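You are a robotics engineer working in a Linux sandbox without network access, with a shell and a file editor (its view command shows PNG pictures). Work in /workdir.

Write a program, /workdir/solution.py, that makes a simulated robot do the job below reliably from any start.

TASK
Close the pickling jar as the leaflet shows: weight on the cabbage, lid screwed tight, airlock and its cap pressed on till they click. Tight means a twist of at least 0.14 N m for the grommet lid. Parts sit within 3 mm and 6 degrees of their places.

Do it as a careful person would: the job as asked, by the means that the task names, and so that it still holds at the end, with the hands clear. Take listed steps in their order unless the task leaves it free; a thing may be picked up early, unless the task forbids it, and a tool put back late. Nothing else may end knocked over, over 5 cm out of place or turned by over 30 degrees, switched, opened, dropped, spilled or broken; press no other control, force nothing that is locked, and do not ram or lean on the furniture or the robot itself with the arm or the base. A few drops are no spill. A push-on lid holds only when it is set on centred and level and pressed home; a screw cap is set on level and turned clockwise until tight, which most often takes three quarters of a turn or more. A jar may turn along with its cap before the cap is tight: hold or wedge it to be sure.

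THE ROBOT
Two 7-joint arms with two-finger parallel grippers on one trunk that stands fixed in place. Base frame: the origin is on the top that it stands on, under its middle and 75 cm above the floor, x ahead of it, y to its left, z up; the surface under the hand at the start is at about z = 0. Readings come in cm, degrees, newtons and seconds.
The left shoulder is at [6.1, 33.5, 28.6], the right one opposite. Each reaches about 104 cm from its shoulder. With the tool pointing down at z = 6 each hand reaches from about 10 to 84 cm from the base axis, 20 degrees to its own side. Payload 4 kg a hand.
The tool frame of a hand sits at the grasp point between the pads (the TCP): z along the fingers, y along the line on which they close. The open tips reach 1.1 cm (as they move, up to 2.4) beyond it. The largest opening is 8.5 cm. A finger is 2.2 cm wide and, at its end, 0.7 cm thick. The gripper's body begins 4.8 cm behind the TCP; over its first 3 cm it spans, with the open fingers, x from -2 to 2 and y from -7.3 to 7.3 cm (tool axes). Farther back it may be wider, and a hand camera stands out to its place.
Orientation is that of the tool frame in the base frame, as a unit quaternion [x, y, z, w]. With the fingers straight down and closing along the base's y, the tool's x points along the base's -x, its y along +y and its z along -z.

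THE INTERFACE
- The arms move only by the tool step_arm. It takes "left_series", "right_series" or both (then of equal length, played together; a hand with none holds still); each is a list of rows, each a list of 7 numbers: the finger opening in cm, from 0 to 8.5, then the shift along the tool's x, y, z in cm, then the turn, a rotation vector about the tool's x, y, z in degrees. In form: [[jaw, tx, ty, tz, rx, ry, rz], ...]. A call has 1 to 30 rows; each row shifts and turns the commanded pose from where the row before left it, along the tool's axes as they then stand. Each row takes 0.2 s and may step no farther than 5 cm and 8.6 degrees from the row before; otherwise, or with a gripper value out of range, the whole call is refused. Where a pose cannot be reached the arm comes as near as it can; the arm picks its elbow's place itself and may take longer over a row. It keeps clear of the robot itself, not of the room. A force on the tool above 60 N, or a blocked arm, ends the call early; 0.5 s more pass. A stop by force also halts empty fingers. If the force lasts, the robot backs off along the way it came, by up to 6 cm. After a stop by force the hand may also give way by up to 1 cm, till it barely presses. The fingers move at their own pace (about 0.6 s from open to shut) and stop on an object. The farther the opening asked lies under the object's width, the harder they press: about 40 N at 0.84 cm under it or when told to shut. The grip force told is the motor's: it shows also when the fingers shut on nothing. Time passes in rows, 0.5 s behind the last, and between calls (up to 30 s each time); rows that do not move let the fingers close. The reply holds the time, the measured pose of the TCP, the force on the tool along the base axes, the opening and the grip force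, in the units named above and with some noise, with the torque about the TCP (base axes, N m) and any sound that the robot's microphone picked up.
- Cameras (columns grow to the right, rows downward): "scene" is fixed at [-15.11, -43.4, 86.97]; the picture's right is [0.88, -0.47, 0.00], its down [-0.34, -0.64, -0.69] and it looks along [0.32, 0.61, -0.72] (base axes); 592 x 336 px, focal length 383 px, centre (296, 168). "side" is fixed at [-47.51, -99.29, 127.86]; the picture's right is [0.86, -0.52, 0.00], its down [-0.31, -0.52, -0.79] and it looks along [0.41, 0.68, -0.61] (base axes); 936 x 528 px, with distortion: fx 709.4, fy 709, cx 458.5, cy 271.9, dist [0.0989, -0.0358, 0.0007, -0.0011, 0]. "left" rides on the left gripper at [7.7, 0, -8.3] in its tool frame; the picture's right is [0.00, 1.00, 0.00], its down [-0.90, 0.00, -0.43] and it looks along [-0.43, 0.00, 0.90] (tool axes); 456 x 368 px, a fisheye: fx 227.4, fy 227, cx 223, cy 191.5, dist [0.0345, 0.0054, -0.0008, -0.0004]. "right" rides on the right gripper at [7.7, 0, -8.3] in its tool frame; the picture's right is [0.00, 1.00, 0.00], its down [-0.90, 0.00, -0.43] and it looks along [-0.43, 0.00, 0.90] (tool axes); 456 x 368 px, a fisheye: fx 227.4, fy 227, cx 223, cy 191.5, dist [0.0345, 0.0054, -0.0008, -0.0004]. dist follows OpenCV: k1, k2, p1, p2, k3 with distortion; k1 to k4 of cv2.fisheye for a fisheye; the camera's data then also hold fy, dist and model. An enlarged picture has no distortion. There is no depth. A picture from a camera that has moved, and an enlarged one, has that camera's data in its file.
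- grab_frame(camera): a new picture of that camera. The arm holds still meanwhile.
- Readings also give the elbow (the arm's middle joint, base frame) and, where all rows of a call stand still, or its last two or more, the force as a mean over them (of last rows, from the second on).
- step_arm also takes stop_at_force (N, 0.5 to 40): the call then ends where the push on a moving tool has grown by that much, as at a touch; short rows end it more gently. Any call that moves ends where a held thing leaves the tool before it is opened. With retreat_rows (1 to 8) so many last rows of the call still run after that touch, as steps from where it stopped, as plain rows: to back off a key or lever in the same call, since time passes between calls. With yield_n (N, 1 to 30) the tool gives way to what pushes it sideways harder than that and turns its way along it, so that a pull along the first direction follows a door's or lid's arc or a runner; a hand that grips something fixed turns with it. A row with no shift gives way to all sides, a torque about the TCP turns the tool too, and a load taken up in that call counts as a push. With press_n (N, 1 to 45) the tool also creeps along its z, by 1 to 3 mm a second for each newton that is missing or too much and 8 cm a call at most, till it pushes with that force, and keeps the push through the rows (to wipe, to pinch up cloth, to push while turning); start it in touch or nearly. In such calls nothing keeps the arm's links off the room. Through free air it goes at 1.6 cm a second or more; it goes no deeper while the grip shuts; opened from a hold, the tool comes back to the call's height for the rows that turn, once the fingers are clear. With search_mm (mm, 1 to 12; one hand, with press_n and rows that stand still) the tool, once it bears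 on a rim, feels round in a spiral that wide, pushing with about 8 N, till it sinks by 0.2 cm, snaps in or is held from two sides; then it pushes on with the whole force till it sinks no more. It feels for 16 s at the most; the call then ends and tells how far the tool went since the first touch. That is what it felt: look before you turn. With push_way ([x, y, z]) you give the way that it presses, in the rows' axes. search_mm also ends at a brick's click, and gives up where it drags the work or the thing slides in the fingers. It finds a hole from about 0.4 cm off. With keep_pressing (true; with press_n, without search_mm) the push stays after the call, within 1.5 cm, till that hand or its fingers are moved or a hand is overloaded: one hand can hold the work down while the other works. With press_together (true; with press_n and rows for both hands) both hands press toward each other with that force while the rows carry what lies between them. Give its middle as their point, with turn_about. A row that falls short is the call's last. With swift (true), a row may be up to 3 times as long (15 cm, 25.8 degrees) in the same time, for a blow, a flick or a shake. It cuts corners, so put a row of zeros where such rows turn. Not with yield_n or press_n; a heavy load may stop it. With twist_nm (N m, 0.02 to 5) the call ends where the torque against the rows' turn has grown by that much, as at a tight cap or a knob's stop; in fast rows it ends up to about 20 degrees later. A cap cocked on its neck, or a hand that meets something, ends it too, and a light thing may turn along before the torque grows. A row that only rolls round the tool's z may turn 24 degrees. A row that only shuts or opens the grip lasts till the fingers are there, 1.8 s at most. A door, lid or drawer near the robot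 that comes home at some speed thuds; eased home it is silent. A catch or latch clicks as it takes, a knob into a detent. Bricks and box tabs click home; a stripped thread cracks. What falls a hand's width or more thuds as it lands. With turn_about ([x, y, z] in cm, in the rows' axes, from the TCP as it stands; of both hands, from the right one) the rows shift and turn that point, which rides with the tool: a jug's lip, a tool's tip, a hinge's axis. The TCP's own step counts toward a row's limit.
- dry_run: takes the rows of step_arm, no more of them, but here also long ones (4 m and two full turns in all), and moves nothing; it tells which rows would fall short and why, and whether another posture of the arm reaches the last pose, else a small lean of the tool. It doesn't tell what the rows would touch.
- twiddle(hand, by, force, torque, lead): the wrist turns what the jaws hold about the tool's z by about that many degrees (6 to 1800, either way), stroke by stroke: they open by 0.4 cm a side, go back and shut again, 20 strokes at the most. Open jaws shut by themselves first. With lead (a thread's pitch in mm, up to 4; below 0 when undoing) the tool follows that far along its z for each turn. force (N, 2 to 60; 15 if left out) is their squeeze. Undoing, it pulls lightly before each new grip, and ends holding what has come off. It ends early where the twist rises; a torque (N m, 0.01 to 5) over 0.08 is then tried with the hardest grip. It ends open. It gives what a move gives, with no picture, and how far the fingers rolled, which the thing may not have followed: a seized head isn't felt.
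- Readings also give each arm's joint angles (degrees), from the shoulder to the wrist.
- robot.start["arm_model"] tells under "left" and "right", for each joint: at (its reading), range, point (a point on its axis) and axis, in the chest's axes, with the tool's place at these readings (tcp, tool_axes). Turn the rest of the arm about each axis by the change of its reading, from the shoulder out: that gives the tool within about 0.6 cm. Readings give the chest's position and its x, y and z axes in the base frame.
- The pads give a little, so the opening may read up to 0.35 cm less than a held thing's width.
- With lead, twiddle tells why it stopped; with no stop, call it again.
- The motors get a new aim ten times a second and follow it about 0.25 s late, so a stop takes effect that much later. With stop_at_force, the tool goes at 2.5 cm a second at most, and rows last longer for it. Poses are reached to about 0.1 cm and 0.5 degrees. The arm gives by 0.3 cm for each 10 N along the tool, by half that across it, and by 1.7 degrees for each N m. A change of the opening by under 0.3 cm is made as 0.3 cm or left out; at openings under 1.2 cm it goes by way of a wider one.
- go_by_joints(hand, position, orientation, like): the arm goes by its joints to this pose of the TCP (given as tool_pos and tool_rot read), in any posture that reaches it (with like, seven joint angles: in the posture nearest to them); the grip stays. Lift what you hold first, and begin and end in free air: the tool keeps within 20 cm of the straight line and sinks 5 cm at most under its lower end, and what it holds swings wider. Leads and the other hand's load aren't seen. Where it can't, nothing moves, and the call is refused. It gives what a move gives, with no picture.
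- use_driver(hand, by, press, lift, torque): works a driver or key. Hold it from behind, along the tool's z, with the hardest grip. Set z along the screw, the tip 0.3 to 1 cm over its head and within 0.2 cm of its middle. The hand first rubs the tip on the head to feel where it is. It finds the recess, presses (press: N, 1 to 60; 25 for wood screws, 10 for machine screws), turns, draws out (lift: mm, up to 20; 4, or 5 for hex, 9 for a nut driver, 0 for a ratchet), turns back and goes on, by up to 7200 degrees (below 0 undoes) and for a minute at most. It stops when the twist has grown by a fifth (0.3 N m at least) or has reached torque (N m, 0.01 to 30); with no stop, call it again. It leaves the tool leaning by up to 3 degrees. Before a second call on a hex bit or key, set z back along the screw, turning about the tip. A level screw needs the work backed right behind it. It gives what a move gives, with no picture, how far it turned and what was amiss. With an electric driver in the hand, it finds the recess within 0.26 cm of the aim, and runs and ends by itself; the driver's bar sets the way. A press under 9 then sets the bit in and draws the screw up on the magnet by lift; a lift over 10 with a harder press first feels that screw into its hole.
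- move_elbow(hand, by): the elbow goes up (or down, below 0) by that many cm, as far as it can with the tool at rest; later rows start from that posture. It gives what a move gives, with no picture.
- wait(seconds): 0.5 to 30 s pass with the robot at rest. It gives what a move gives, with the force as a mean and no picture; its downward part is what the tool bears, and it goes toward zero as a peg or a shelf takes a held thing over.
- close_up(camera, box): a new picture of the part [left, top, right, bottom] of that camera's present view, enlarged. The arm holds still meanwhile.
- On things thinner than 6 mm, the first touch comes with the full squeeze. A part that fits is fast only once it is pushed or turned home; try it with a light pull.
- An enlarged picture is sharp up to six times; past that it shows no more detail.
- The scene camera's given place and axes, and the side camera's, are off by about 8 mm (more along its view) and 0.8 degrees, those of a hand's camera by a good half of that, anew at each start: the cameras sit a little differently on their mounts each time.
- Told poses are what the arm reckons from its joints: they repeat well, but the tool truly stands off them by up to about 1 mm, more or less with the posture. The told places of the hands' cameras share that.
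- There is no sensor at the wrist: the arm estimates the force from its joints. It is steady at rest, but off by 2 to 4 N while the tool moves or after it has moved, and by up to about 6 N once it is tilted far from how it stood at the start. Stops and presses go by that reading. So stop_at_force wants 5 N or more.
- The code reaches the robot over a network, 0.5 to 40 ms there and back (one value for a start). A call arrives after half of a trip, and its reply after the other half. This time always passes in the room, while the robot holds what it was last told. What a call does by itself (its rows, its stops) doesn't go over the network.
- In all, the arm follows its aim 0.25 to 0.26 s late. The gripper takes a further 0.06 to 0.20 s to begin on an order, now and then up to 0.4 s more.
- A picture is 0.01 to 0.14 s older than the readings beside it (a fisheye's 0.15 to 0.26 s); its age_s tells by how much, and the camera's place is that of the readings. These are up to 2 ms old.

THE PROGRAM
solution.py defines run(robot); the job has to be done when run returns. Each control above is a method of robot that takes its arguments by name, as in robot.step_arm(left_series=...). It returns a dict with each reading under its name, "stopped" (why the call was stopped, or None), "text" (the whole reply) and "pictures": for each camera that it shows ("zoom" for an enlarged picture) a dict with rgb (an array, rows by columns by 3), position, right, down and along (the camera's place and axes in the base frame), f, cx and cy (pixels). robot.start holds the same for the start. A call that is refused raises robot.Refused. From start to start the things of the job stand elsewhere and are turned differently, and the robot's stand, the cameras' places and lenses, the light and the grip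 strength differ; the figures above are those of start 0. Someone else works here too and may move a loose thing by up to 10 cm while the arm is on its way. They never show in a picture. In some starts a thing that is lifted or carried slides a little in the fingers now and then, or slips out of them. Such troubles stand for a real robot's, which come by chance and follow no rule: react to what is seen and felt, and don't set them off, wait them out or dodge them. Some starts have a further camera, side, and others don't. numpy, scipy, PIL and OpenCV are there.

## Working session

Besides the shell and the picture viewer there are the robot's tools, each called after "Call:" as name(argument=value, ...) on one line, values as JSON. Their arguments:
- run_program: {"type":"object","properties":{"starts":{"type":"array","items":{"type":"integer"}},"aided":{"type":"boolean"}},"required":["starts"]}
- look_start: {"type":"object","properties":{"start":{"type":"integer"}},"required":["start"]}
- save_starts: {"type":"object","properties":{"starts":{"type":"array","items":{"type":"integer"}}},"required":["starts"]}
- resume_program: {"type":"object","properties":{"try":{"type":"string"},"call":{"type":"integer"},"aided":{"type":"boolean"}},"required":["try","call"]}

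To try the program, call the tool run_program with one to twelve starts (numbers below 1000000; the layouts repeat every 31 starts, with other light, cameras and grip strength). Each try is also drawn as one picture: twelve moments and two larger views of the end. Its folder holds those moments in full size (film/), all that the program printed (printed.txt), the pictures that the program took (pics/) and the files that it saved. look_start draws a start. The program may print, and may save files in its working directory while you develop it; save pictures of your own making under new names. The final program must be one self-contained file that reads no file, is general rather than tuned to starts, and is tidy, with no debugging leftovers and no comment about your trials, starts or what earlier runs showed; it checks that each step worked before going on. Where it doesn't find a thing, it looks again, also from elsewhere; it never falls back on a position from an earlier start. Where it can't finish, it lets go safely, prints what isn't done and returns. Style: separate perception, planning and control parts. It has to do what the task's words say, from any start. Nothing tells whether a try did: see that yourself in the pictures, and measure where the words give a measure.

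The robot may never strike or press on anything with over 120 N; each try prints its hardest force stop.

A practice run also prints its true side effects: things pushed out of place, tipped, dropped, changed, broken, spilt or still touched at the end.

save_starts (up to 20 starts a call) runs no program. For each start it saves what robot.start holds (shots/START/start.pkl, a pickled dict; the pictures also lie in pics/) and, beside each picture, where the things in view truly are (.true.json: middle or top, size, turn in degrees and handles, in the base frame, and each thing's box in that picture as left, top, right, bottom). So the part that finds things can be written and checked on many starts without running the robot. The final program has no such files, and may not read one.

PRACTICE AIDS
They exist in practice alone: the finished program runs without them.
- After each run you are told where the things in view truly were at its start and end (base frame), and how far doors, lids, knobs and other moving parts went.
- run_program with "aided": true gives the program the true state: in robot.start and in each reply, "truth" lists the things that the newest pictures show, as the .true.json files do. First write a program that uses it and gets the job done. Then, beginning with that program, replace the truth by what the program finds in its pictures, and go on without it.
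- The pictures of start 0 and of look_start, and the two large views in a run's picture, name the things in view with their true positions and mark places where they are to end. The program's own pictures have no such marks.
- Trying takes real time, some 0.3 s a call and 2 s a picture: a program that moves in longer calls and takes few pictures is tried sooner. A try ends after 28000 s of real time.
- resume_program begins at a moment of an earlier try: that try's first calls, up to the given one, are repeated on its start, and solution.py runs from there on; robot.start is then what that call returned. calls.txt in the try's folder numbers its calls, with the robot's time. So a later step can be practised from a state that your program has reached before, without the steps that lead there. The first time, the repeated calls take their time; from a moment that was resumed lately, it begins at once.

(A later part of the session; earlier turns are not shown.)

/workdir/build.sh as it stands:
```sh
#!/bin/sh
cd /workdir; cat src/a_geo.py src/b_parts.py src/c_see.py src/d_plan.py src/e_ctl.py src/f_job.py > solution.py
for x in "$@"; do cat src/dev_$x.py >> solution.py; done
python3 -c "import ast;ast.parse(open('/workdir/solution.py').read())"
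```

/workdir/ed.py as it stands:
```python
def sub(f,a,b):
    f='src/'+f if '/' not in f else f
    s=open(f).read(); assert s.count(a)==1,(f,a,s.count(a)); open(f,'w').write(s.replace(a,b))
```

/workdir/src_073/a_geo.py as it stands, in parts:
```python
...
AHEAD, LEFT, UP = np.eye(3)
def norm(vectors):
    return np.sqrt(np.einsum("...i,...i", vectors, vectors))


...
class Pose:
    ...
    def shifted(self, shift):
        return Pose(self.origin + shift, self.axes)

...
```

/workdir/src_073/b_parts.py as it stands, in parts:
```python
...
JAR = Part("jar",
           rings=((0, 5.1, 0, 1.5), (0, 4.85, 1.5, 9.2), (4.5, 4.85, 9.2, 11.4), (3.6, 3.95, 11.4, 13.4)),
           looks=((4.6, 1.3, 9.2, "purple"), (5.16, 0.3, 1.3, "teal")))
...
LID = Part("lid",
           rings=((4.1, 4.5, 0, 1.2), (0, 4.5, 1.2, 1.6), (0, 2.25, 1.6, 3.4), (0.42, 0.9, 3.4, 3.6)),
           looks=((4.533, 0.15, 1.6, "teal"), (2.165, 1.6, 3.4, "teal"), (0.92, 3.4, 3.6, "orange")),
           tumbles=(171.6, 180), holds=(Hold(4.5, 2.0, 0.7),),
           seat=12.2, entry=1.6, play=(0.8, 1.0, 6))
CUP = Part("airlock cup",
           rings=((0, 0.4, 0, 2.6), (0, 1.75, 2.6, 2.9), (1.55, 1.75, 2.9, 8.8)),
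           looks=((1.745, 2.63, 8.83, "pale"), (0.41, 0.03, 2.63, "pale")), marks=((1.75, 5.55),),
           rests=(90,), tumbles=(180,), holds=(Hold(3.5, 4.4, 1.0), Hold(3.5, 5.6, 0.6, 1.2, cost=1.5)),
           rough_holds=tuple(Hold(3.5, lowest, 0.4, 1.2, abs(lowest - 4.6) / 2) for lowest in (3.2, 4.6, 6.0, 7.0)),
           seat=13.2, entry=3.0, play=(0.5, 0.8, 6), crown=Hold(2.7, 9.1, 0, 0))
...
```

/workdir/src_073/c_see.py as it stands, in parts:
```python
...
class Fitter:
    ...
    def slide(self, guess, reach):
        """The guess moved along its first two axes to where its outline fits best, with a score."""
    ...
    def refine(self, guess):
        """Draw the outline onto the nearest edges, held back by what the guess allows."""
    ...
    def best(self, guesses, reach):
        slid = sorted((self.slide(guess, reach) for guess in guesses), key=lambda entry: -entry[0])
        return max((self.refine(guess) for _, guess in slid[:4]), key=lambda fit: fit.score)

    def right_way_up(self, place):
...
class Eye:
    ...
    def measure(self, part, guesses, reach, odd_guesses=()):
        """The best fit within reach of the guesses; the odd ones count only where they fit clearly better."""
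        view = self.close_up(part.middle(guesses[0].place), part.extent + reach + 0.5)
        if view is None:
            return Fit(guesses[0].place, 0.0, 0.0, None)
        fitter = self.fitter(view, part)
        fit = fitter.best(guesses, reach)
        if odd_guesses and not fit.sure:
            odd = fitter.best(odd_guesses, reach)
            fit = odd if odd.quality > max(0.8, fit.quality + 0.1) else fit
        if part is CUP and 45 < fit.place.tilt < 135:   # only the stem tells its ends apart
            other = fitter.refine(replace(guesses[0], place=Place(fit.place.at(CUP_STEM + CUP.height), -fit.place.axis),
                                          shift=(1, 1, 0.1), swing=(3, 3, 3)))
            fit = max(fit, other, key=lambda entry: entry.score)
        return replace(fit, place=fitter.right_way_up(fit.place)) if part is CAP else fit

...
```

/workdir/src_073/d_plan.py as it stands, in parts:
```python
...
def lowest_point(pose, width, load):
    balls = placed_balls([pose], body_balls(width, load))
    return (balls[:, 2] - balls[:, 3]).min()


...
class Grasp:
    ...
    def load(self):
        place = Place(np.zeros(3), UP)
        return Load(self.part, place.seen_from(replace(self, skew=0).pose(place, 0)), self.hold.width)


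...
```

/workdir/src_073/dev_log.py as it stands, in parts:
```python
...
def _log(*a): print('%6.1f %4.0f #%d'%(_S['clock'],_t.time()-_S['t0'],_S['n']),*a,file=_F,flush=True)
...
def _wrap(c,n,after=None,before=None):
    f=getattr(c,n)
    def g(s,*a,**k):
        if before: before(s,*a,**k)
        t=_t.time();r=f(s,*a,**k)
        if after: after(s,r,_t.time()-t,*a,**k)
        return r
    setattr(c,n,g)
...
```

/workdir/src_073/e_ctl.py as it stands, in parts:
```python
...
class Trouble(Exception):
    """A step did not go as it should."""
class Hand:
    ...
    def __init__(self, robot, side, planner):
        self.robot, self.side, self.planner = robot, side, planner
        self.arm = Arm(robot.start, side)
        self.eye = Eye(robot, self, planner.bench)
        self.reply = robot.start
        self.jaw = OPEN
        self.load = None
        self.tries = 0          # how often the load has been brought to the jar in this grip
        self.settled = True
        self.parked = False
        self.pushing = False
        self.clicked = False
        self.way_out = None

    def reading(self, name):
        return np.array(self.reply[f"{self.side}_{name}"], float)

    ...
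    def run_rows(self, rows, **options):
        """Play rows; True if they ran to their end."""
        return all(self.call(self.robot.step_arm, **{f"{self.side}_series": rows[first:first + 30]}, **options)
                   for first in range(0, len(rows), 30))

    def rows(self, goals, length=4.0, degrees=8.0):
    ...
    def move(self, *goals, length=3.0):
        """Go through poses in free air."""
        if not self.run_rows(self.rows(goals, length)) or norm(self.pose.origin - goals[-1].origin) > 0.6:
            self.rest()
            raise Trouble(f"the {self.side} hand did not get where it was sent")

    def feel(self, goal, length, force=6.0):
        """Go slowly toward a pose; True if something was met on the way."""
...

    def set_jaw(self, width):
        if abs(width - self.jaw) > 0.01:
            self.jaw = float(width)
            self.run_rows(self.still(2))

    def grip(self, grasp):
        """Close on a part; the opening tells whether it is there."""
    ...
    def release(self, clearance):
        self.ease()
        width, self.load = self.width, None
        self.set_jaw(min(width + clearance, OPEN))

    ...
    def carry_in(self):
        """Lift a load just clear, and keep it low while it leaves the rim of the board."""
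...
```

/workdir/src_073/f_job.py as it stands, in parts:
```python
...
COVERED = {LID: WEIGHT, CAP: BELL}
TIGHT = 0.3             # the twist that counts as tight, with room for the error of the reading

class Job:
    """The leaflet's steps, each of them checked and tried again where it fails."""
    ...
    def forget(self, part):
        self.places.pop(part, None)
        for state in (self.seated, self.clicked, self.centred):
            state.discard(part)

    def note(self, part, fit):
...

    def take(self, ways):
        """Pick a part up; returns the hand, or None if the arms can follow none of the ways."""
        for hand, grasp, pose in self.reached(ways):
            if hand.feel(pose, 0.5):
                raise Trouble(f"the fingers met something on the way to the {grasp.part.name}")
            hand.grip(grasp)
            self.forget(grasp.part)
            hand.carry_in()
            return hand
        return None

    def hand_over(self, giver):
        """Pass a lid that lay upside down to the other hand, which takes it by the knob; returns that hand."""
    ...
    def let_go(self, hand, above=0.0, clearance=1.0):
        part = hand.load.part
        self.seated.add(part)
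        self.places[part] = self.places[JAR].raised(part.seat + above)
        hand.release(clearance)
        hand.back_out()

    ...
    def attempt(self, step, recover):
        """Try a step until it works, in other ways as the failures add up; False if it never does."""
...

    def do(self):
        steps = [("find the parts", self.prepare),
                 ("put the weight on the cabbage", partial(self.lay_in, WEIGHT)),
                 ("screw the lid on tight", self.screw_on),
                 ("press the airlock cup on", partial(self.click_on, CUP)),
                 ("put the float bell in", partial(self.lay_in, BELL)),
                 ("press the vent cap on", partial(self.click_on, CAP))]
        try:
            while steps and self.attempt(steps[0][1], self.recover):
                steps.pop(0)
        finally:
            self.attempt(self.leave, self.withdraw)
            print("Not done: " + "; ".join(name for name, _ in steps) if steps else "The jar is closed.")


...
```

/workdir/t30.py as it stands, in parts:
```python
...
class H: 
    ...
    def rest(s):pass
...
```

```bash
cd /workdir; cat > p74.py <<'E'
from ed import sub
sub('c_see.py','''        slid = sorted((self.slide(guess, reach) for guess in guesses), key=lambda entry: -entry[0])
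        return max((self.refine(guess) for _, guess in slid[:4]), key=lambda fit: fit.score)
''','''        """The best fit near the guesses; a lone guess is also tried just where it is."""
        slid = sorted((self.slide(guess, reach) for guess in guesses), key=lambda entry: -entry[0])
        starts = [guess for _, guess in slid[:4]] + (guesses if len(guesses) == 1 else [])
        return max(map(self.refine, starts), key=lambda fit: fit.score)
''')
sub('c_see.py','''        fitter = self.fitter(view, part)
        fit = fitter.best(guesses, reach)
''','''        before_lid = part is CUP and guesses[0].place.foot[2] > LID.seat
        fitter = self.fitter(view, part, before_lid)
        fit = fitter.best(guesses, reach)
''')
sub('f_job.py','''        self.places.pop(part, None)
        for state in (self.seated, self.clicked, self.centred):
            state.discard(part)
''','''        self.places.pop(part, None)
        self.seated.discard(part)
        self.centred.discard(part)
''')
sub('f_job.py','''            hand.grip(grasp)
            self.forget(grasp.part)
            hand.carry_in()
''','''            hand.grip(grasp)
            if self.places[grasp.part].foot[2] > JAR.height / 2:
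                self.loosen(hand)
            self.forget(grasp.part)
            self.clicked.discard(grasp.part)
            hand.carry_in()
''')
sub('f_job.py','''    def take(self, ways):
''','''    def loosen(self, hand):
        """Pull lightly at a part that was gripped on the jar; if the jar would come along, let it go again."""
        part, pose = hand.load.part, hand.pose
        if hand.pull(0.8) > HEAVY:
            hand.feel(pose, 0.1)
            self.clicked.add(part)
            self.let_go(hand)
            raise Trouble(f"the {part.name} is fast on the jar")

    def take(self, ways):
''')
sub('f_job.py','''TIGHT = 0.3 ''','''HEAVY = 4.0             # more than any loose part weighs
TIGHT = 0.3 ''')
sub('e_ctl.py','''    def set_jaw(self, width):
''','''    def pull(self, height):
        """Lift gently by a height; returns how much more the tool bears then."""
        self.rest()
        before = self.reading("wrist_force")[2]
        self.feel(self.pose.shifted(height * UP), 0.1, 10.0)
        self.rest()
        return before - self.reading("wrist_force")[2]

    def set_jaw(self, width):
''')
E
python3 p74.py
cat > src/dev_x8.py <<'E'

# ---- dev: the click is missed
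_puc=Job.press_until_click
def _deaf(s,hand,forces):
    _puc(s,hand,forces);return False
Job.press_until_click=_deaf
_wrap(Hand,'pull',lambda s,r,t,*a:_log('  PULL %.1f'%r,s.pose.origin))
E
cat > src/dev_x9.py <<'E'

# ---- dev: no press the first three times
_puc=Job.press_until_click;_C={'n':0}
def _lazy(s,hand,forces):
    _C['n']+=1
    return _puc(s,hand,forces) if _C['n']%4==0 else False
Job.press_until_click=_lazy
_wrap(Hand,'pull',lambda s,r,t,*a:_log('  PULL %.1f'%r,s.pose.origin))
E
./build.sh log x8; python3 t30.py
```

```text
lid 1.0 0.9061732770849896 [ 26.85 -32.24  13.3 ] 0.21327235823626414
cup 0.9835635960102082 0.911585461604877 [ 26.82 -32.24  14.29] 0.08716732305742447
cup 0.9835635960102082 0.911585461604877 [ 26.82 -32.24  14.29] 0.08716732305742447 True
unslid False 0.9326754283905029 0.8423931050875283 [-0.09 -0.   -0.01] 0.43101605416678845
slid False 0.9326754283905029 0.8423931050875283 [-0.09 -0.   -0.01] 0.43101605416678845
unslid True 0.9835635960102082 0.911585461604877 [-0.03 -0.   -0.01] 0.08716732305742447
slid True 0.9835635960102082 0.911585461604877 [-0.03 -0.   -0.01] 0.08716732305742447
```

Call:
run_program(starts=[32,40], aided=true)

```text
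start 32: the program ran to its end; ended at 852 s after 488 calls; force stops 21, the hardest at 92 N; side effects: pk lock is still touched; picture: runs/075_start32/film.png
truly, at the start (base frame, cm): pickling jar middle [26.7, -32.1, 7.8], turned -89.0 degrees; pickle weight middle [30.1, -45.1, 2.9], turned -103.0 degrees; float bell middle [22.6, -51.1, 3.7], turned 92.0 degrees; grommet lid middle [29.8, -19.1, 2.9], turned -131.0 degrees; airlock cup middle [19.2, -18.3, 2.8], turned -179.0 degrees; vent cap middle [29.0, -54.1, 2.1], turned -34.0 degrees; nutcracker lever middle [45.8, 25.0, 19.6], turned to -95.0 degrees (shut -95.0, open 0.0); pickling leaflet middle [55.7, -32.5, 13.3], turned -89.0 degrees; masa ball middle [55.1, -5.1, 3.3]; bean jug middle [52.0, -62.1, 4.3], turned -90.0 degrees; pickling board middle [30.1, -31.0, 2.1], turned -89.0 degrees; masa ball middle [64.1, -6.1, 3.3]; pastry dough middle [62.0, 9.0, 3.3]; pastry board middle [62.0, 5.0, 0.8], turned 180.0 degrees
truly, at the end (base frame, cm): pickling jar middle [33.4, -21.4, 7.8], turned 38.0 degrees; pickle weight middle [33.7, -21.5, 12.1], turned 117.0 degrees; float bell middle [22.6, -51.1, 3.7], turned 92.0 degrees; grommet lid middle [33.4, -21.4, 15.1], turned -144.0 degrees; airlock cup middle [33.4, -21.4, 18.7], turned 48.0 degrees; vent cap middle [29.0, -54.1, 2.1], turned -34.0 degrees; pickling board middle [30.2, -31.0, 2.1], turned -89.0 degrees; pickling leaflet middle [55.7, -32.5, 13.3], turned -89.0 degrees; masa ball middle [55.1, -5.1, 3.3]; masa ball middle [64.1, -6.1, 3.3]; cherry stoner plunger middle [32.0, 44.0, 18.7], slid to -0.0 (shut 0.0, open 3.4); pastry board middle [62.0, 5.0, 0.8], turned 180.0 degrees; pastry dough middle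 [62.0, 9.0, 3.3]
truly, parts that move: nutcracker lever turns from -95 (shut) to 0 (open) degrees: -95 at the start, -95 to -95 on the way, -95 at the end; cherry stoner plunger slides from 0 (shut) to 34 (open) mm: -0 at the start, -0 to -0 on the way, -0 at the end
Trouble: the airlock cup is not quite where it was seen
Trouble: the right hand did not get where it was sent
Trouble: the lid on the jar is not to be seen
Trouble: the lid is not quite where it was seen
Trouble: the right hand did not get where it was sent
Trouble: the right hand did not get where it was sent
Trouble: the right hand did not get where it was sent
Trouble: the right hand did not get where it was sent
Trouble: the right hand did not get where it was sent
Trouble: the right hand did not get where it was sent
Trouble: the right hand did not get where it was sent
Trouble: the right hand did not get where it was sent
Trouble: the right hand did not get where it was sent
Trouble: the right hand did not get where it was sent
Trouble: the right hand did not get where it was sent
Trouble: the right hand did not get where it was sent
Trouble: the right hand did not get where it was sent
Trouble: the right hand did not get where it was sent
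Trouble: the right hand did not get where it was sent
Trouble: the right hand did not get where it was sent
Trouble: the right hand did not get where it was sent
Trouble: the right hand did not get where it was sent
Trouble: the right hand did not get where it was sent
Trouble: the right hand did not get where it was sent
Not done: press the airlock cup on; put the float bell in; press the vent cap on

start 40: the program ran to its end; ended at 684 s after 381 calls; force stops 22, the hardest at 110 N; side effects: pk lock is still touched; picture: runs/075_start40/film.png
truly, at the start (base frame, cm): pickling jar middle [22.0, -38.0, 7.8], turned -90.0 degrees; pickle weight middle [31.8, -56.1, 2.9], turned -94.0 degrees; float bell middle [13.7, -28.9, 3.7], turned -49.0 degrees; grommet lid middle [22.9, -15.9, 2.9], turned 46.0 degrees; airlock cup middle [13.5, -7.8, 1.7], turned 84.0 degrees; vent cap middle [11.2, -47.9, 1.8], turned 15.0 degrees; nutcracker lever middle [40.8, 20.0, 19.6], turned to -95.0 degrees (shut -95.0, open 0.0); pastry dough middle [57.0, 4.0, 3.3]; masa ball middle [50.1, -10.1, 3.3]; masa ball middle [59.1, -11.1, 3.3]; pastry board middle [57.0, 0.0, 0.8], turned 180.0 degrees; butter churn crank middle [72.0, 23.1, 23.7], turned to -0.0 degrees (shut 0.0, open 360.0); rolling pin middle [74.0, 1.0, 2.8], turned -90.0 degrees; scrap cup middle [55.0, 19.5, 3.0], turned 180.0 degrees; pickling leaflet middle [52.7, -38.1, 13.3], turned -90.0 degrees; bean jug middle [47.0, -67.1, 4.3], turned -90.0 degrees
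truly, at the end (base frame, cm): pickling jar middle [28.7, -52.0, 7.8], turned 102.0 degrees; pickle weight middle [28.5, -51.1, 12.1], turned 137.0 degrees; float bell middle [13.7, -28.9, 3.7], turned -49.0 degrees; grommet lid middle [28.7, -52.0, 15.1], turned -3.0 degrees; airlock cup middle [28.7, -52.0, 18.7], turned -162.0 degrees; vent cap middle [11.1, -48.0, 1.8], turned 14.0 degrees; pickling board middle [25.5, -37.0, 2.1], turned -90.0 degrees; bean jug middle [47.0, -67.1, 4.3], turned -90.0 degrees; pickling leaflet middle [52.7, -38.1, 13.3], turned -90.0 degrees; cherry stoner plunger middle [27.0, 39.0, 18.7], slid to -0.0 (shut 0.0, open 3.4)
truly, parts that move: nutcracker lever turns from -95 (shut) to 0 (open) degrees: -95 at the start, -95 to -95 on the way, -95 at the end; butter churn crank turns from 0 (shut) to 360 (open) degrees: -0 at the start, -0 to -0 on the way, -0 at the end; cherry stoner plunger slides from 0 (shut) to 34 (open) mm: -0 at the start, -0 to -0 on the way, -0 at the end
Trouble: the right hand did not get where it was sent
Trouble: the lid on the jar is not to be seen
Trouble: the lid on the jar is not to be seen
Trouble: the right hand did not get where it was sent
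Trouble: the right hand did not get where it was sent
Trouble: the right hand did not get where it was sent
Trouble: the right hand did not get where it was sent
Trouble: the right hand did not get where it was sent
Trouble: the right hand did not get where it was sent
Trouble: the right hand did not get where it was sent
Trouble: the right hand did not get where it was sent
Trouble: the right hand did not get where it was sent
Trouble: the right hand did not get where it was sent
Trouble: the right hand did not get where it was sent
Trouble: the right hand did not get where it was sent
Trouble: the right hand did not get where it was sent
Trouble: the right hand did not get where it was sent
Trouble: the right hand did not get where it was sent
Trouble: the right hand did not get where it was sent
Trouble: the right hand did not get where it was sent
Trouble: the right hand did not get where it was sent
Trouble: the right hand did not get where it was sent
Trouble: the right hand did not get where it was sent
Trouble: the right hand did not get where it was sent
Not done: press the airlock cup on; put the float bell in; press the vent cap on
```

```bash
cd /workdir; for r in 075_start32 075_start40; do grep -B8 -A14 PULL runs/$r/log.txt | sed -e 's/  */ /g' | cut -c1-190; echo; done
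```

```text
 657.5 922 #373 fit see lid q1.00 s0.85 [ 26.73 -32. 13.32] t0.3 err [-0.06 0.01 0.02] true tilt 0 offjar [0. 0.] r [1, -16, 1, 116, 1, 79, 45]
 657.5 923 #374 fit see airlock cup q1.00 s0.95 [ 26.72 -32.03 14.33] t0.4 err [-0.06 -0.01 0.03] true tilt 0 offjar [0. 0.] r [1, -16, 1, 116, 1, 79, 45]
 657.5 923 #374 checked airlock cup [ 0.01 -0.01 0. ]
 657.5 924 #374 pickups airlock cup set_downs 1s [('right', 3.5, 0, 0, 12.2), ('right', 3.5, 0, 0, 12.3), ('right', 3.5, 0, 0, 12.3)]
 665.3 933 #381 fit see lid q1.00 s0.90 [ 26.76 -31.99 13.31] t0.1 err [-0.04 0.01 0.01] true tilt 0 offjar [0. 0.] r [-8, -15, 1, 128, 1, 68, 58]
 670.5 937 #384 step 13 {'stop_at_force': 6.0} [26.76, -32.09, 21.32] F [-0.6, 1.2, -0.9] T 0.1 w 4.73 
 671.7 939 #385 grip right airlock cup 3.48 [ 26.73 -32.07 21.32]
 674.3 945 #387 step 9 {'stop_at_force': 10.0} [26.68, -32.07, 21.33] F [-2.3, 1.0, 0.4] T 0.12 w 3.48 ['stopped in row 5 (right hand): the force on the tool changed by as much as was asked;
 675.3 948 #388 PULL -0.7 [ 26.68 -32.07 21.33]
 676.1 949 #389 move err [-0.12 0.02 -0.02]
 677.0 951 #390 move err [ 0.1 -0.08 0.09]
 678.0 953 #391 move err [ 0.1 0.04 -0.16]
 681.4 960 #393 step 12 {} [32.85, -15.68, 19.57] F [-2.6, -1.4, -6.4] T 0.13 w 3.59 ['stopped in row 12 (right hand): the force on the tool passed its limit at 60 N (the readin']
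 682.5 963 #394 TROUBLE the right hand did not get where it was sent
 689.2 980 #397 move err [ 0.07 -0.04 0.08]
 690.2 984 #399 fit see lid q0.20 s0.15 [ 25.79 -31.83 13.32] t0.0 err [ 3.29 -3.42 -6.48] true tilt 1 offjar [ 0.1 -0.1] r [-9, -16, -16, 128, -5, 68, -45]
 690.2 985 #400 fit see lid q0.70 s0.51 [ 20.27 -28.21 13.32] t0.0 err [-2.33 0.19 -6.48] true tilt 1 offjar [ 0.2 -0.1] r [-9, -16, -16, 128, -5, 68, -45]
 690.2 986 #400 TROUBLE the lid on the jar is not to be seen
 697.9 1003 #403 move err [ 0.1 0.02 -0.09]
 699.0 1007 #405 fit see lid q0.12 s0.08 [ 27.69 -33.73 13.32] t0.0 err [-4.31 3.37 -4.58] true tilt 1 offjar [-0.2 0. ] r [-36, -2, -25, 121, -1, 60, -148]
 699.0 1009 #406 fit see lid q0.85 s0.51 [ 32.89 -37.09 13.33] t0.1 err [ 0.89 0.01 -4.57] true tilt 1 offjar [-0.2 0. ] r [-36, -2, -25, 121, -1, 60, -148]
 699.0 1009 #406 TROUBLE the lid is not quite where it was seen
 707.9 1029 #409 step 27 {} [32.67, -11.12, 19.62] F [-0.4, -0.4, -10.1] T 0.02 w 3.56 ['stopped in row 27 (right hand): the force on the tool passed its limit at 68 N (the readin']

 467.1 695 #262 fit see lid q1.00 s0.84 [ 22.18 -38.02 13.32] t0.3 err [-0.01 -0.01 0.02] true tilt 0 offjar [0. 0.] r [-20, -21, 2, 119, 0, 82, 66]
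 467.1 696 #263 fit see airlock cup q1.00 s0.96 [ 22.15 -38.06 14.32] t0.4 err [-0.03 -0.04 0.02] true tilt 0 offjar [0. 0.] r [-20, -21, 2, 119, 0, 82, 66]
 467.1 696 #263 checked airlock cup [-0.01 -0.02 0. ]
 467.1 699 #263 pickups airlock cup set_downs 3s [('right', 3.5, 0, 0, 11.8), ('right', 3.5, 0, 0, 11.9), ('right', 3.5, 0, 0, 11.9)]
 476.0 709 #270 fit see lid q1.00 s0.79 [ 22.27 -38.04 13.34] t0.3 err [ 0.07 -0.05 0.04] true tilt 0 offjar [0. 0.] r [-45, -10, 2, 126, 1, 64, 86]
 481.5 714 #273 step 13 {'stop_at_force': 6.0} [22.24, -38.13, 21.21] F [-0.3, 0.1, 0.5] T 0.29 w 4.76 
 482.8 717 #274 grip right airlock cup 3.47 [ 22.19 -38.08 21.3 ]
 485.6 722 #276 step 9 {'stop_at_force': 10.0} [22.17, -38.11, 21.3] F [-3.9, 2.6, 1.6] T 0.07 w 3.47 ['stopped in row 6 (right hand): the force on the tool changed by as much as was asked; 
 486.6 724 #277 PULL -0.8 [ 22.17 -38.1 21.3 ]
 487.4 726 #278 move err [-0.06 0.06 0.11]
 488.3 728 #279 move err [ 0.06 -0.08 -0.04]
 489.2 729 #280 move err [ 0.04 0.03 -0.05]
 493.0 739 #282 step 13 {} [23.64, -57.55, 19.57] F [-0.9, 2.2, -9.3] T 0.19 w 3.71 ['stopped in row 13 (right hand): the force on the tool passed its limit at 110 N (the readi']
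 494.0 741 #283 TROUBLE the right hand did not get where it was sent
 499.0 754 #286 move err [ 0.07 -0.07 -0.07]
 500.0 757 #288 fit see lid q0.14 s0.08 [ 21.88 -39.25 13.32] t0.0 err [ 5.38 7.75 -5.38] true tilt 1 offjar [0.2 0. ] r [-51, -15, 2, 130, 0, 65, 72]
 500.0 758 #289 fit see lid q0.11 s0.21 [ 11.25 -50.16 13.32] t0.0 err [-5.25 -3.16 -5.38] true tilt 1 offjar [0.2 0. ] r [-51, -15, 2, 130, 0, 65, 72]
 500.0 758 #289 TROUBLE the lid on the jar is not to be seen
 506.3 772 #292 move err [-0.01 0.02 -0. ]
 507.3 776 #294 fit see lid q0.25 s0.17 [ 20.96 -39.01 13.32] t0.0 err [-0.24 4.49 -6.48] true tilt 2 offjar [0.2 0.1] r [-33, -14, 1, 128, 0, 67, 114]
 507.3 778 #295 fit see lid q0.62 s0.49 [ 18.35 -46.51 13.32] t0.1 err [-2.85 -3.01 -6.48] true tilt 2 offjar [0.2 0.1] r [-33, -14, 1, 128, 0, 67, 114]
 507.3 778 #295 TROUBLE the lid on the jar is not to be seen
 516.6 800 #298 step 28 {} [28.76, -57.22, 19.68] F [-2.0, 1.7, -6.8] T 0.15 w 3.57 ['stopped in row 28 (right hand): the force on the tool passed its limit at 67 N (the readin']
```

```bash
cd /workdir; cat > p75.py <<'E'
from ed import sub
sub('e_ctl.py','''    def pull(self, height):
        """Lift gently by a height; returns how much more the tool bears then."""
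        self.rest()
        before = self.reading("wrist_force")[2]
        self.feel(self.pose.shifted(height * UP), 0.1, 10.0)
        self.rest()
        return before - self.reading("wrist_force")[2]
''','''    def tug(self, height, force):
        """Lift gently by a height; True if the load holds back by more than a force."""
        self.rest()
        before = self.reading("wrist_force")[2]
        if self.feel(self.pose.shifted(height * UP), 0.1, force):
            return True
        self.rest()
        return before - self.reading("wrist_force")[2] > force - 1.0
''')
sub('f_job.py','hand.pull(0.8) > HEAVY:','hand.tug(1.0, LIGHT_PULL):')
sub('f_job.py','''HEAVY = 4.0             # more than any loose part weighs
''','''LIGHT_PULL = 5.0        # lifts any loose part, but not the jar
''')
sub('e_ctl.py','''        """Go through poses in free air."""
        if not self.run_rows(self.rows(goals, length)) or norm(self.pose.origin - goals[-1].origin) > 0.6:
            self.rest()
''','''        """Go through poses in free air; once something has been in the way, slowly and ready to stop."""
        care = {"stop_at_force": 15.0} if self.wary else {}
        if not self.run_rows(self.rows(goals, length), **care) or norm(self.pose.origin - goals[-1].origin) > 0.6:
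            self.wary = True
            self.rest()
''')
sub('e_ctl.py','''        self.clicked = False
        self.way_out = None
''','''        self.clicked = False
        self.wary = False
        self.way_out = None
''')
sub('e_ctl.py','''        width, self.load = self.width, None
''','''        width, self.load, self.wary = self.width, None, False
''')
sub('f_job.py','''    def do(self):
''','''    def unload(self):
        """Lower what is held until it bears on something, and let it go there."""
        for hand in self.hands.values():
            if hand.load:
                hand.feel(hand.pose.shifted(-lowest_point(hand.pose, hand.width, hand.load) * UP), 0.3)
                hand.release(1.5)

    def do(self):
''')
sub('f_job.py','self.attempt(self.leave, self.withdraw)','self.attempt(self.leave, self.unload)')
E
python3 p75.py; sed -i "s/_wrap(Hand,'pull'.*/_wrap(Hand,'tug',lambda s,r,t,*a:_log('  PULL',r,s.pose.origin,s.reading('wrist_force')),lambda s,*a:_log('  before',s.reading('wrist_force')))/" src/dev_x8.py src/dev_x9.py; ./build.sh log x8
```

```text
(no output)
```

Call:
run_program(starts=[32,40,45], aided=true)

```text
start 32: the program ran to its end; ended at 919 s after 561 calls; force stops 0; side effects: none; picture: runs/076_start32/film.png
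truly, at the start (base frame, cm): pickling jar middle [26.7, -32.1, 7.8], turned -89.0 degrees; pickle weight middle [30.1, -45.1, 2.9], turned -103.0 degrees; float bell middle [22.6, -51.1, 3.7], turned 92.0 degrees; grommet lid middle [29.8, -19.1, 2.9], turned -131.0 degrees; airlock cup middle [19.2, -18.3, 2.8], turned -179.0 degrees; vent cap middle [29.0, -54.1, 2.1], turned -34.0 degrees; nutcracker lever middle [45.8, 25.0, 19.6], turned to -95.0 degrees (shut -95.0, open 0.0); pickling leaflet middle [55.7, -32.5, 13.3], turned -89.0 degrees; masa ball middle [55.1, -5.1, 3.3]; bean jug middle [52.0, -62.1, 4.3], turned -90.0 degrees; pickling board middle [30.1, -31.0, 2.1], turned -89.0 degrees; masa ball middle [64.1, -6.1, 3.3]; pastry dough middle [62.0, 9.0, 3.3]; pastry board middle [62.0, 5.0, 0.8], turned 180.0 degrees
truly, at the end (base frame, cm): pickling jar middle [26.9, -32.0, 7.8], turned -92.0 degrees; pickle weight middle [26.9, -32.0, 12.1], turned -31.0 degrees; float bell middle [26.9, -32.0, 20.7], turned 136.0 degrees; grommet lid middle [26.9, -32.0, 15.1], turned 86.0 degrees; airlock cup middle [26.9, -32.0, 18.7], turned 90.0 degrees; vent cap middle [26.9, -32.0, 23.3], turned 70.0 degrees; pickling board middle [30.2, -31.0, 2.1], turned -89.0 degrees; cherry stoner plunger middle [32.0, 44.0, 18.7], slid to -0.0 (shut 0.0, open 3.4); pickling leaflet middle [55.7, -32.5, 13.3], turned -89.0 degrees
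truly, parts that move: nutcracker lever turns from -95 (shut) to 0 (open) degrees: -95 at the start, -95 to -95 on the way, -95 at the end; cherry stoner plunger slides from 0 (shut) to 34 (open) mm: -0 at the start, -0 to -0 on the way, -0 at the end
Trouble: the airlock cup is not quite where it was seen
Trouble: the airlock cup is fast on the jar
Trouble: the vent cap is fast on the jar
The jar is closed.

start 40: the program ran to its end; ended at 836 s after 495 calls; force stops 0; side effects: none; picture: runs/076_start40/film.png
truly, at the start (base frame, cm): pickling jar middle [22.0, -38.0, 7.8], turned -90.0 degrees; pickle weight middle [31.8, -56.1, 2.9], turned -94.0 degrees; float bell middle [13.7, -28.9, 3.7], turned -49.0 degrees; grommet lid middle [22.9, -15.9, 2.9], turned 46.0 degrees; airlock cup middle [13.5, -7.8, 1.7], turned 84.0 degrees; vent cap middle [11.2, -47.9, 1.8], turned 15.0 degrees; nutcracker lever middle [40.8, 20.0, 19.6], turned to -95.0 degrees (shut -95.0, open 0.0); pastry dough middle [57.0, 4.0, 3.3]; masa ball middle [50.1, -10.1, 3.3]; masa ball middle [59.1, -11.1, 3.3]; pastry board middle [57.0, 0.0, 0.8], turned 180.0 degrees; butter churn crank middle [72.0, 23.1, 23.7], turned to -0.0 degrees (shut 0.0, open 360.0); rolling pin middle [74.0, 1.0, 2.8], turned -90.0 degrees; scrap cup middle [55.0, 19.5, 3.0], turned 180.0 degrees; pickling leaflet middle [52.7, -38.1, 13.3], turned -90.0 degrees; bean jug middle [47.0, -67.1, 4.3], turned -90.0 degrees
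truly, at the end (base frame, cm): pickling jar middle [22.3, -38.1, 7.8], turned -93.0 degrees; pickle weight middle [22.4, -38.1, 12.1], turned -77.0 degrees; float bell middle [22.3, -38.1, 20.7], turned -23.0 degrees; grommet lid middle [22.3, -38.1, 15.1], turned 173.0 degrees; airlock cup middle [22.3, -38.1, 18.7], turned -1.0 degrees; vent cap middle [22.3, -38.1, 23.3], turned 58.0 degrees; pickling board middle [25.5, -37.0, 2.1], turned -90.0 degrees; pickling leaflet middle [52.7, -38.1, 13.3], turned -90.0 degrees
truly, parts that move: nutcracker lever turns from -95 (shut) to 0 (open) degrees: -95 at the start, -95 to -95 on the way, -95 at the end; butter churn crank turns from 0 (shut) to 360 (open) degrees: -0 at the start, -0 to -0 on the way, -0 at the end; cherry stoner plunger slides from 0 (shut) to 34 (open) mm: -0 at the start, -0 to -0 on the way, -0 at the end
Trouble: the airlock cup is fast on the jar
Trouble: the fingers did not close on the vent cap
Trouble: the vent cap is not quite where it was seen
Trouble: the vent cap is fast on the jar
The jar is closed.

start 45: the program ran to its end; ended at 863 s after 522 calls; force stops 0; side effects: none; picture: runs/076_start45/film.png
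truly, at the start (base frame, cm): pickling jar middle [22.0, 2.0, 7.8], turned -90.0 degrees; pickle weight middle [32.0, -18.2, 2.9], turned -88.0 degrees; float bell middle [9.3, 10.3, 1.0], turned 84.0 degrees; grommet lid middle [34.8, 12.5, 2.9], turned 94.0 degrees; airlock cup middle [12.7, 2.8, 2.8], turned 80.0 degrees; vent cap middle [12.4, -7.5, 2.1], turned 166.0 degrees; nutcracker lever middle [40.8, 60.0, 19.6], turned to -95.0 degrees (shut -95.0, open 0.0); pickling leaflet middle [50.5, 3.0, 13.3], turned -90.0 degrees; masa ball middle [50.1, 29.9, 3.3]; pastry dough middle [57.1, 44.0, 3.3]; masa ball middle [59.1, 28.9, 3.3]; pickling board middle [25.5, 3.0, 2.1], turned -90.0 degrees; bean jug middle [47.0, -27.1, 4.3], turned -90.0 degrees; pastry board middle [57.0, 40.0, 0.8], turned 180.0 degrees; butter churn crank middle [72.0, 63.1, 23.7], turned to -0.0 degrees (shut 0.0, open 360.0)
truly, at the end (base frame, cm): pickling jar middle [22.1, 2.2, 7.8], turned -93.0 degrees; pickle weight middle [22.2, 2.2, 12.1], turned -31.0 degrees; float bell middle [22.2, 2.1, 20.7], turned 75.0 degrees; grommet lid middle [22.1, 2.2, 15.1], turned -59.0 degrees; airlock cup middle [22.1, 2.2, 18.7], turned -7.0 degrees; vent cap middle [22.1, 2.2, 23.3], turned 156.0 degrees; cherry stoner plunger middle [27.0, 79.0, 18.7], slid to -0.0 (shut 0.0, open 3.4); pickling board middle [25.5, 3.0, 2.1], turned -90.0 degrees; nutcracker lever middle [40.8, 60.0, 19.6], turned to -95.0 degrees (shut -95.0, open 0.0); pickling leaflet middle [50.5, 3.0, 13.3], turned -90.0 degrees
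truly, parts that move: nutcracker lever turns from -95 (shut) to 0 (open) degrees: -95 at the start, -95 to -95 on the way, -95 at the end; butter churn crank turns from 0 (shut) to 360 (open) degrees: -0 at the start, -0 to -0 on the way, -0 at the end; cherry stoner plunger slides from 0 (shut) to 34 (open) mm: -0 at the start, -0 to -0 on the way, -0 at the end
Trouble: the airlock cup is fast on the jar
Trouble: the float bell is not quite where it was seen
Trouble: the vent cap is fast on the jar
The jar is closed.
```

```bash
cd /workdir; for r in 076_start32 076_start40 076_start45; do grep -A4 "before" runs/$r/log.txt | sed -e 's/  */ /g' | cut -c1-150; echo; done; ./build.sh log x9
```

```text
 680.6 834 #402 before [-1.5 1.1 -0.8]
 682.8 838 #404 step 10 {'stop_at_force': 5.0} [26.78, -31.93, 21.22] F [-0.8, 0.2, -1.1] T 0.17 w 3.48 ['stopped in row 3 (right hand): the force on 
 682.8 838 #404 PULL True [ 26.78 -31.93 21.22] [-0.8 0.2 -1.1]
 683.5 840 #405 step 1 {'stop_at_force': 6.0} [26.77, -31.93, 21.22] F [-0.5, 0.2, -1.1] T 0.16 w 3.48 
 683.5 840 #405 let go airlock cup off -0.04 [-0.01 0.02] tilt 0.1
--
 909.6 1164 #549 before [0.3 0.7 1.4]
 911.9 1170 #551 step 10 {'stop_at_force': 5.0} [26.81, -32.01, 25.74] F [0.4, 0.8, 1.2] T 0.01 w 4.24 ['stopped in row 3 (right hand): the force on t
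 911.9 1170 #551 PULL True [ 26.81 -32.01 25.74] [0.4 0.8 1.2]
 912.6 1172 #552 step 1 {'stop_at_force': 6.0} [26.81, -32.01, 25.74] F [0.5, 0.7, 1.2] T 0.0 w 4.24 
 912.6 1172 #552 let go vent cap off -0.02 [-0.04 -0.07] tilt 0.7

 472.5 588 #273 before [-2.1 2.7 0.3]
 474.7 592 #275 step 10 {'stop_at_force': 5.0} [22.29, -38.04, 21.23] F [-2.5, 2.6, 0.2] T 0.23 w 3.47 ['stopped in row 3 (right hand): the force on t
 474.7 592 #275 PULL True [ 22.29 -38.04 21.23] [-2.5 2.6 0.2]
 475.4 594 #276 step 1 {'stop_at_force': 6.0} [22.29, -38.04, 21.23] F [-2.8, 2.7, 0.7] T 0.23 w 3.47 
 475.4 594 #276 let go airlock cup off -0.02 [-0.04 0.03] tilt 0.2
--
 818.1 1040 #483 before [-0.5 0.7 2.8]
 820.4 1046 #485 step 10 {'stop_at_force': 5.0} [22.27, -38.08, 25.79] F [-0.5, 0.6, 2.8] T 0.12 w 4.25 ['stopped in row 4 (right hand): the force on 
 820.4 1046 #485 PULL True [ 22.27 -38.08 25.79] [-0.5 0.6 2.8]
 821.1 1047 #486 step 1 {'stop_at_force': 6.0} [22.26, -38.08, 25.79] F [-0.4, 0.6, 2.6] T 0.11 w 4.25 
 821.1 1047 #486 let go vent cap off -0.04 [ 0.01 -0.01] tilt 0.4

 539.9 706 #314 before [-0.2 -0.1 0.5]
 542.2 710 #316 step 10 {'stop_at_force': 5.0} [22.02, 2.18, 21.26] F [-0.5, 0.3, 0.5] T -0.02 w 3.44 ['stopped in row 4 (right hand): the force on th
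 542.2 710 #316 PULL True [22.02 2.18 21.26] [-0.5 0.3 0.5]
 542.9 711 #317 step 1 {'stop_at_force': 6.0} [22.02, 2.18, 21.26] F [-0.5, 0.5, 0.6] T -0.03 w 3.44 
 542.9 711 #317 let go airlock cup off -0.00 [ 0.01 -0.02] tilt 0.1
--
 853.3 1152 #510 before [-3. 0.7 1.8]
 855.8 1157 #512 step 10 {'stop_at_force': 5.0} [22.11, 2.21, 25.8] F [-1.4, 0.9, 0.5] T -0.06 w 4.28 ['stopped in row 5 (right hand): the force on th
 855.8 1157 #512 PULL True [22.11 2.21 25.8 ] [-1.4 0.9 0.5]
 856.6 1159 #513 step 1 {'stop_at_force': 6.0} [22.11, 2.21, 25.8] F [-1.3, 1.2, 0.5] T -0.06 w 4.28 
 856.6 1159 #513 let go vent cap off 0.04 [ 0.07 -0.05] tilt 0.3
```

Call:
run_program(starts=[33,41,46,52], aided=true)

```text
start 33: the program ran to its end; ended at 1509 s after 1158 calls; force stops 0; side effects: none; picture: runs/077_start33/film.png
truly, at the start (base frame, cm): pickling jar middle [22.0, -3.0, 7.8], turned -90.0 degrees; pickle weight middle [28.4, -17.9, 2.9], turned -162.0 degrees; float bell middle [12.7, 3.4, 3.7], turned 96.0 degrees; grommet lid middle [33.2, 18.2, 2.9], turned -130.0 degrees; airlock cup middle [21.5, 12.7, 2.8], turned -103.0 degrees; vent cap middle [12.3, -11.1, 2.1], turned -81.0 degrees; pickling leaflet middle [50.5, -2.0, 13.3], turned -90.0 degrees; bean jug middle [47.0, -32.1, 4.3], turned -90.0 degrees; pickling board middle [25.5, -2.0, 2.1], turned -90.0 degrees; masa ball middle [50.1, 24.9, 3.3]; nutcracker lever middle [40.8, 55.0, 19.6], turned to -95.0 degrees (shut -95.0, open 0.0)
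truly, at the end (base frame, cm): pickling jar middle [22.0, -2.9, 7.8], turned -90.0 degrees; pickle weight middle [21.9, -2.9, 12.1], turned -162.0 degrees; float bell middle [12.7, 3.4, 3.7], turned 96.0 degrees; grommet lid middle [22.0, -2.9, 15.1], turned 50.0 degrees; airlock cup middle [28.1, 13.0, 5.5], turned -130.0 degrees; vent cap middle [12.3, -11.1, 2.1], turned -81.0 degrees; cherry stoner plunger middle [27.0, 74.0, 18.7], slid to -0.0 (shut 0.0, open 3.4); nutcracker lever middle [40.8, 55.0, 19.6], turned to -95.0 degrees (shut -95.0, open 0.0); pickling board middle [25.5, -2.0, 2.1], turned -90.0 degrees
truly, parts that move: nutcracker lever turns from -95 (shut) to 0 (open) degrees: -95 at the start, -95 to -95 on the way, -95 at the end; cherry stoner plunger slides from 0 (shut) to 34 (open) mm: -0 at the start, -0 to -0 on the way, -0 at the end
Trouble: the airlock cup is not quite where it was seen
Trouble: the airlock cup is not where it was
Trouble: not to be seen: airlock cup
Trouble: not to be seen: airlock cup
Trouble: not to be seen: airlock cup
Trouble: not to be seen: airlock cup
Trouble: not to be seen: airlock cup
Trouble: not to be seen: airlock cup
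Trouble: not to be seen: airlock cup
Trouble: not to be seen: airlock cup
Trouble: not to be seen: airlock cup
Trouble: not to be seen: airlock cup
Not done: press the airlock cup on; put the float bell in; press the vent cap on

start 41: the program ran to its end; ended at 1316 s after 736 calls; force stops 0; side effects: none; picture: runs/077_start41/film.png
truly, at the start (base frame, cm): pickling jar middle [26.9, -23.4, 7.8], turned -91.0 degrees; pickle weight middle [39.0, -30.1, 2.9], turned 143.0 degrees; float bell middle [18.5, -42.8, 3.7], turned -113.0 degrees; grommet lid middle [39.3, -16.2, 2.9], turned -84.0 degrees; airlock cup middle [25.9, 2.6, 2.8], turned 84.0 degrees; vent cap middle [24.6, -33.4, 2.1], turned 115.0 degrees; pickling leaflet middle [55.5, -22.0, 13.3], turned -90.0 degrees; masa ball middle [55.1, 4.9, 3.3]; bean jug middle [52.0, -52.1, 4.3], turned -90.0 degrees; masa ball middle [64.1, 3.9, 3.3]; pickling board middle [30.4, -22.5, 2.1], turned -91.0 degrees; pastry board middle [62.0, 15.0, 0.8], turned 180.0 degrees; pastry dough middle [62.0, 19.0, 3.3]; nutcracker lever middle [45.8, 35.0, 19.6], turned to -95.0 degrees (shut -95.0, open 0.0)
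truly, at the end (base frame, cm): pickling jar middle [27.0, -23.4, 7.8], turned -94.0 degrees; pickle weight middle [27.2, -23.4, 12.1], turned -148.0 degrees; float bell middle [18.5, -42.8, 3.7], turned -113.0 degrees; grommet lid middle [27.0, -23.4, 15.1], turned 133.0 degrees; airlock cup middle [34.2, -7.5, 5.5], turned 86.0 degrees; vent cap middle [24.6, -33.4, 2.1], turned 115.0 degrees; cherry stoner plunger middle [32.0, 54.0, 18.7], slid to -0.0 (shut 0.0, open 3.4); pickling leaflet middle [55.5, -22.0, 13.3], turned -90.0 degrees; pickling board middle [30.4, -22.5, 2.1], turned -91.0 degrees
truly, parts that move: nutcracker lever turns from -95 (shut) to 0 (open) degrees: -95 at the start, -95 to -95 on the way, -95 at the end; cherry stoner plunger slides from 0 (shut) to 34 (open) mm: -0 at the start, -0 to -0 on the way, -0 at the end
Trouble: the weight is no longer in the fingers
Trouble: the airlock cup is not where it was
Trouble: not to be seen: airlock cup
Trouble: the airlock cup is not where it was
Trouble: not to be seen: airlock cup
Trouble: not to be seen: airlock cup
Trouble: the airlock cup is not quite where it was seen
Trouble: the airlock cup is not quite where it was seen
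Trouble: the airlock cup is not quite where it was seen
Trouble: the airlock cup is not quite where it was seen
Trouble: the airlock cup is not quite where it was seen
Trouble: the airlock cup is not quite where it was seen
Trouble: the airlock cup does not sit in its place
Not done: press the airlock cup on; put the float bell in; press the vent cap on

start 46: the program ran to its end; ended at 1344 s after 757 calls; force stops 0; side effects: none; picture: runs/077_start46/film.png
truly, at the start (base frame, cm): pickling jar middle [27.0, 7.0, 7.8], turned -90.0 degrees; pickle weight middle [40.3, 7.1, 2.9], turned 90.0 degrees; float bell middle [13.6, 24.5, 1.0], turned -90.0 degrees; grommet lid middle [38.5, 20.5, 2.9], turned -174.0 degrees; airlock cup middle [19.4, 18.2, 2.8], turned 24.0 degrees; vent cap middle [20.5, -9.5, 2.1], turned -90.0 degrees; nutcracker lever middle [45.8, 65.0, 19.6], turned to -95.0 degrees (shut -95.0, open 0.0); cherry stoner plunger middle [32.0, 84.0, 18.7], slid to -0.0 (shut 0.0, open 3.4); pickling leaflet middle [58.1, 7.2, 13.3], turned -93.0 degrees; nutcracker middle [33.5, 65.0, 3.4], turned -90.0 degrees; walnut middle [53.8, 73.9, 1.9], turned 1.0 degrees; walnut middle [50.8, 76.6, 2.0], turned -90.0 degrees; cherry stoner middle [33.0, 84.0, 7.3], turned -90.0 degrees; scrap cup middle [60.0, 64.5, 3.0], turned 180.0 degrees; nut bowl middle [53.5, 77.0, 2.1], turned 180.0 degrees; butter churn crank middle [77.0, 68.1, 23.7], turned to -0.0 degrees (shut 0.0, open 360.0)
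truly, at the end (base frame, cm): pickling jar middle [27.1, 7.1, 7.8], turned -90.0 degrees; pickle weight middle [27.1, 7.1, 12.1], turned 121.0 degrees; float bell middle [13.6, 24.5, 1.0], turned -90.0 degrees; grommet lid middle [27.1, 7.1, 15.1], turned 26.0 degrees; airlock cup middle [33.6, -7.0, 5.5], turned 47.0 degrees; vent cap middle [20.5, -9.5, 2.1], turned -90.0 degrees; cherry stoner plunger middle [32.0, 84.0, 18.7], slid to -0.0 (shut 0.0, open 3.4); nutcracker lever middle [45.8, 65.0, 19.6], turned to -95.0 degrees (shut -95.0, open 0.0); pickling board middle [30.5, 8.0, 2.1], turned -90.0 degrees; bean jug middle [52.0, -22.1, 4.3], turned -90.0 degrees; pickling leaflet middle [58.1, 7.2, 13.3], turned -93.0 degrees
truly, parts that move: nutcracker lever turns from -95 (shut) to 0 (open) degrees: -95 at the start, -95 to -95 on the way, -95 at the end; cherry stoner plunger slides from 0 (shut) to 34 (open) mm: -0 at the start, -0 to -0 on the way, -0 at the end; butter churn crank turns from 0 (shut) to 360 (open) degrees: -0 at the start, -0 to -0 on the way, -0 at the end
Trouble: the fingers did not close on the airlock cup
Trouble: the airlock cup is not quite where it was seen
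Trouble: the airlock cup is not where it was
Trouble: the hand cannot get above the bench
Trouble: the airlock cup is not where it was
Trouble: the airlock cup is not where it was
Trouble: the hand cannot get above the bench
Trouble: the airlock cup is not where it was
Trouble: the airlock cup is not where it was
Trouble: the hand cannot get above the bench
Trouble: the hand cannot get above the bench
Trouble: the airlock cup is not where it was
Not done: press the airlock cup on; put the float bell in; press the vent cap on

start 52: the program ran to its end; ended at 1540 s after 1230 calls; force stops 0; side effects: none; picture: runs/077_start52/film.png
truly, at the start (base frame, cm): pickling jar middle [22.0, 2.0, 7.8], turned -90.0 degrees; pickle weight middle [31.4, -17.6, 2.9], turned 12.0 degrees; float bell middle [21.0, 11.4, 3.7], turned -132.0 degrees; grommet lid middle [24.7, 19.6, 2.9], turned 168.0 degrees; airlock cup middle [24.1, 28.3, 2.8], turned -175.0 degrees; vent cap middle [17.8, -17.1, 2.1], turned -166.0 degrees; nutcracker lever middle [40.8, 60.0, 19.6], turned to -95.0 degrees (shut -95.0, open 0.0); pickling leaflet middle [53.1, 2.1, 13.3], turned -88.0 degrees; pickling board middle [25.5, 3.0, 2.1], turned -90.0 degrees; butter churn crank middle [72.0, 63.1, 23.7], turned to -0.0 degrees (shut 0.0, open 360.0); cherry stoner plunger middle [27.0, 79.0, 18.7], slid to -0.0 (shut 0.0, open 3.4); pastry dough middle [57.1, 44.0, 3.3]; masa ball middle [50.1, 29.9, 3.3]; scrap cup middle [55.0, 59.5, 3.0], turned 180.0 degrees; nutcracker middle [28.5, 60.0, 3.4], turned -90.0 degrees; bean jug middle [47.0, -27.1, 4.3], turned -90.0 degrees
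truly, at the end (base frame, cm): pickling jar middle [22.0, 2.1, 7.8], turned -90.0 degrees; pickle weight middle [22.1, 2.1, 12.1], turned -29.0 degrees; float bell middle [21.0, 11.4, 3.7], turned -132.0 degrees; grommet lid middle [22.0, 2.1, 15.1], turned -14.0 degrees; airlock cup middle [28.5, -12.1, 5.5], turned -61.0 degrees; vent cap middle [17.8, -17.1, 2.1], turned -166.0 degrees; cherry stoner plunger middle [27.0, 79.0, 18.7], slid to -0.0 (shut 0.0, open 3.4); nutcracker lever middle [40.8, 60.0, 19.6], turned to -95.0 degrees (shut -95.0, open 0.0); pickling board middle [25.5, 3.0, 2.1], turned -90.0 degrees
truly, parts that move: nutcracker lever turns from -95 (shut) to 0 (open) degrees: -95 at the start, -95 to -95 on the way, -95 at the end; butter churn crank turns from 0 (shut) to 360 (open) degrees: -0 at the start, -0 to -0 on the way, -0 at the end; cherry stoner plunger slides from 0 (shut) to 34 (open) mm: -0 at the start, -0 to -0 on the way, -0 at the end
Trouble: the airlock cup is not where it was
Trouble: not to be seen: airlock cup
Trouble: not to be seen: airlock cup
Trouble: not to be seen: airlock cup
Trouble: not to be seen: airlock cup
Trouble: not to be seen: airlock cup
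Trouble: not to be seen: airlock cup
Trouble: not to be seen: airlock cup
Trouble: not to be seen: airlock cup
Trouble: not to be seen: airlock cup
Trouble: not to be seen: airlock cup
Trouble: not to be seen: airlock cup
Not done: press the airlock cup on; put the float bell in; press the vent cap on
```

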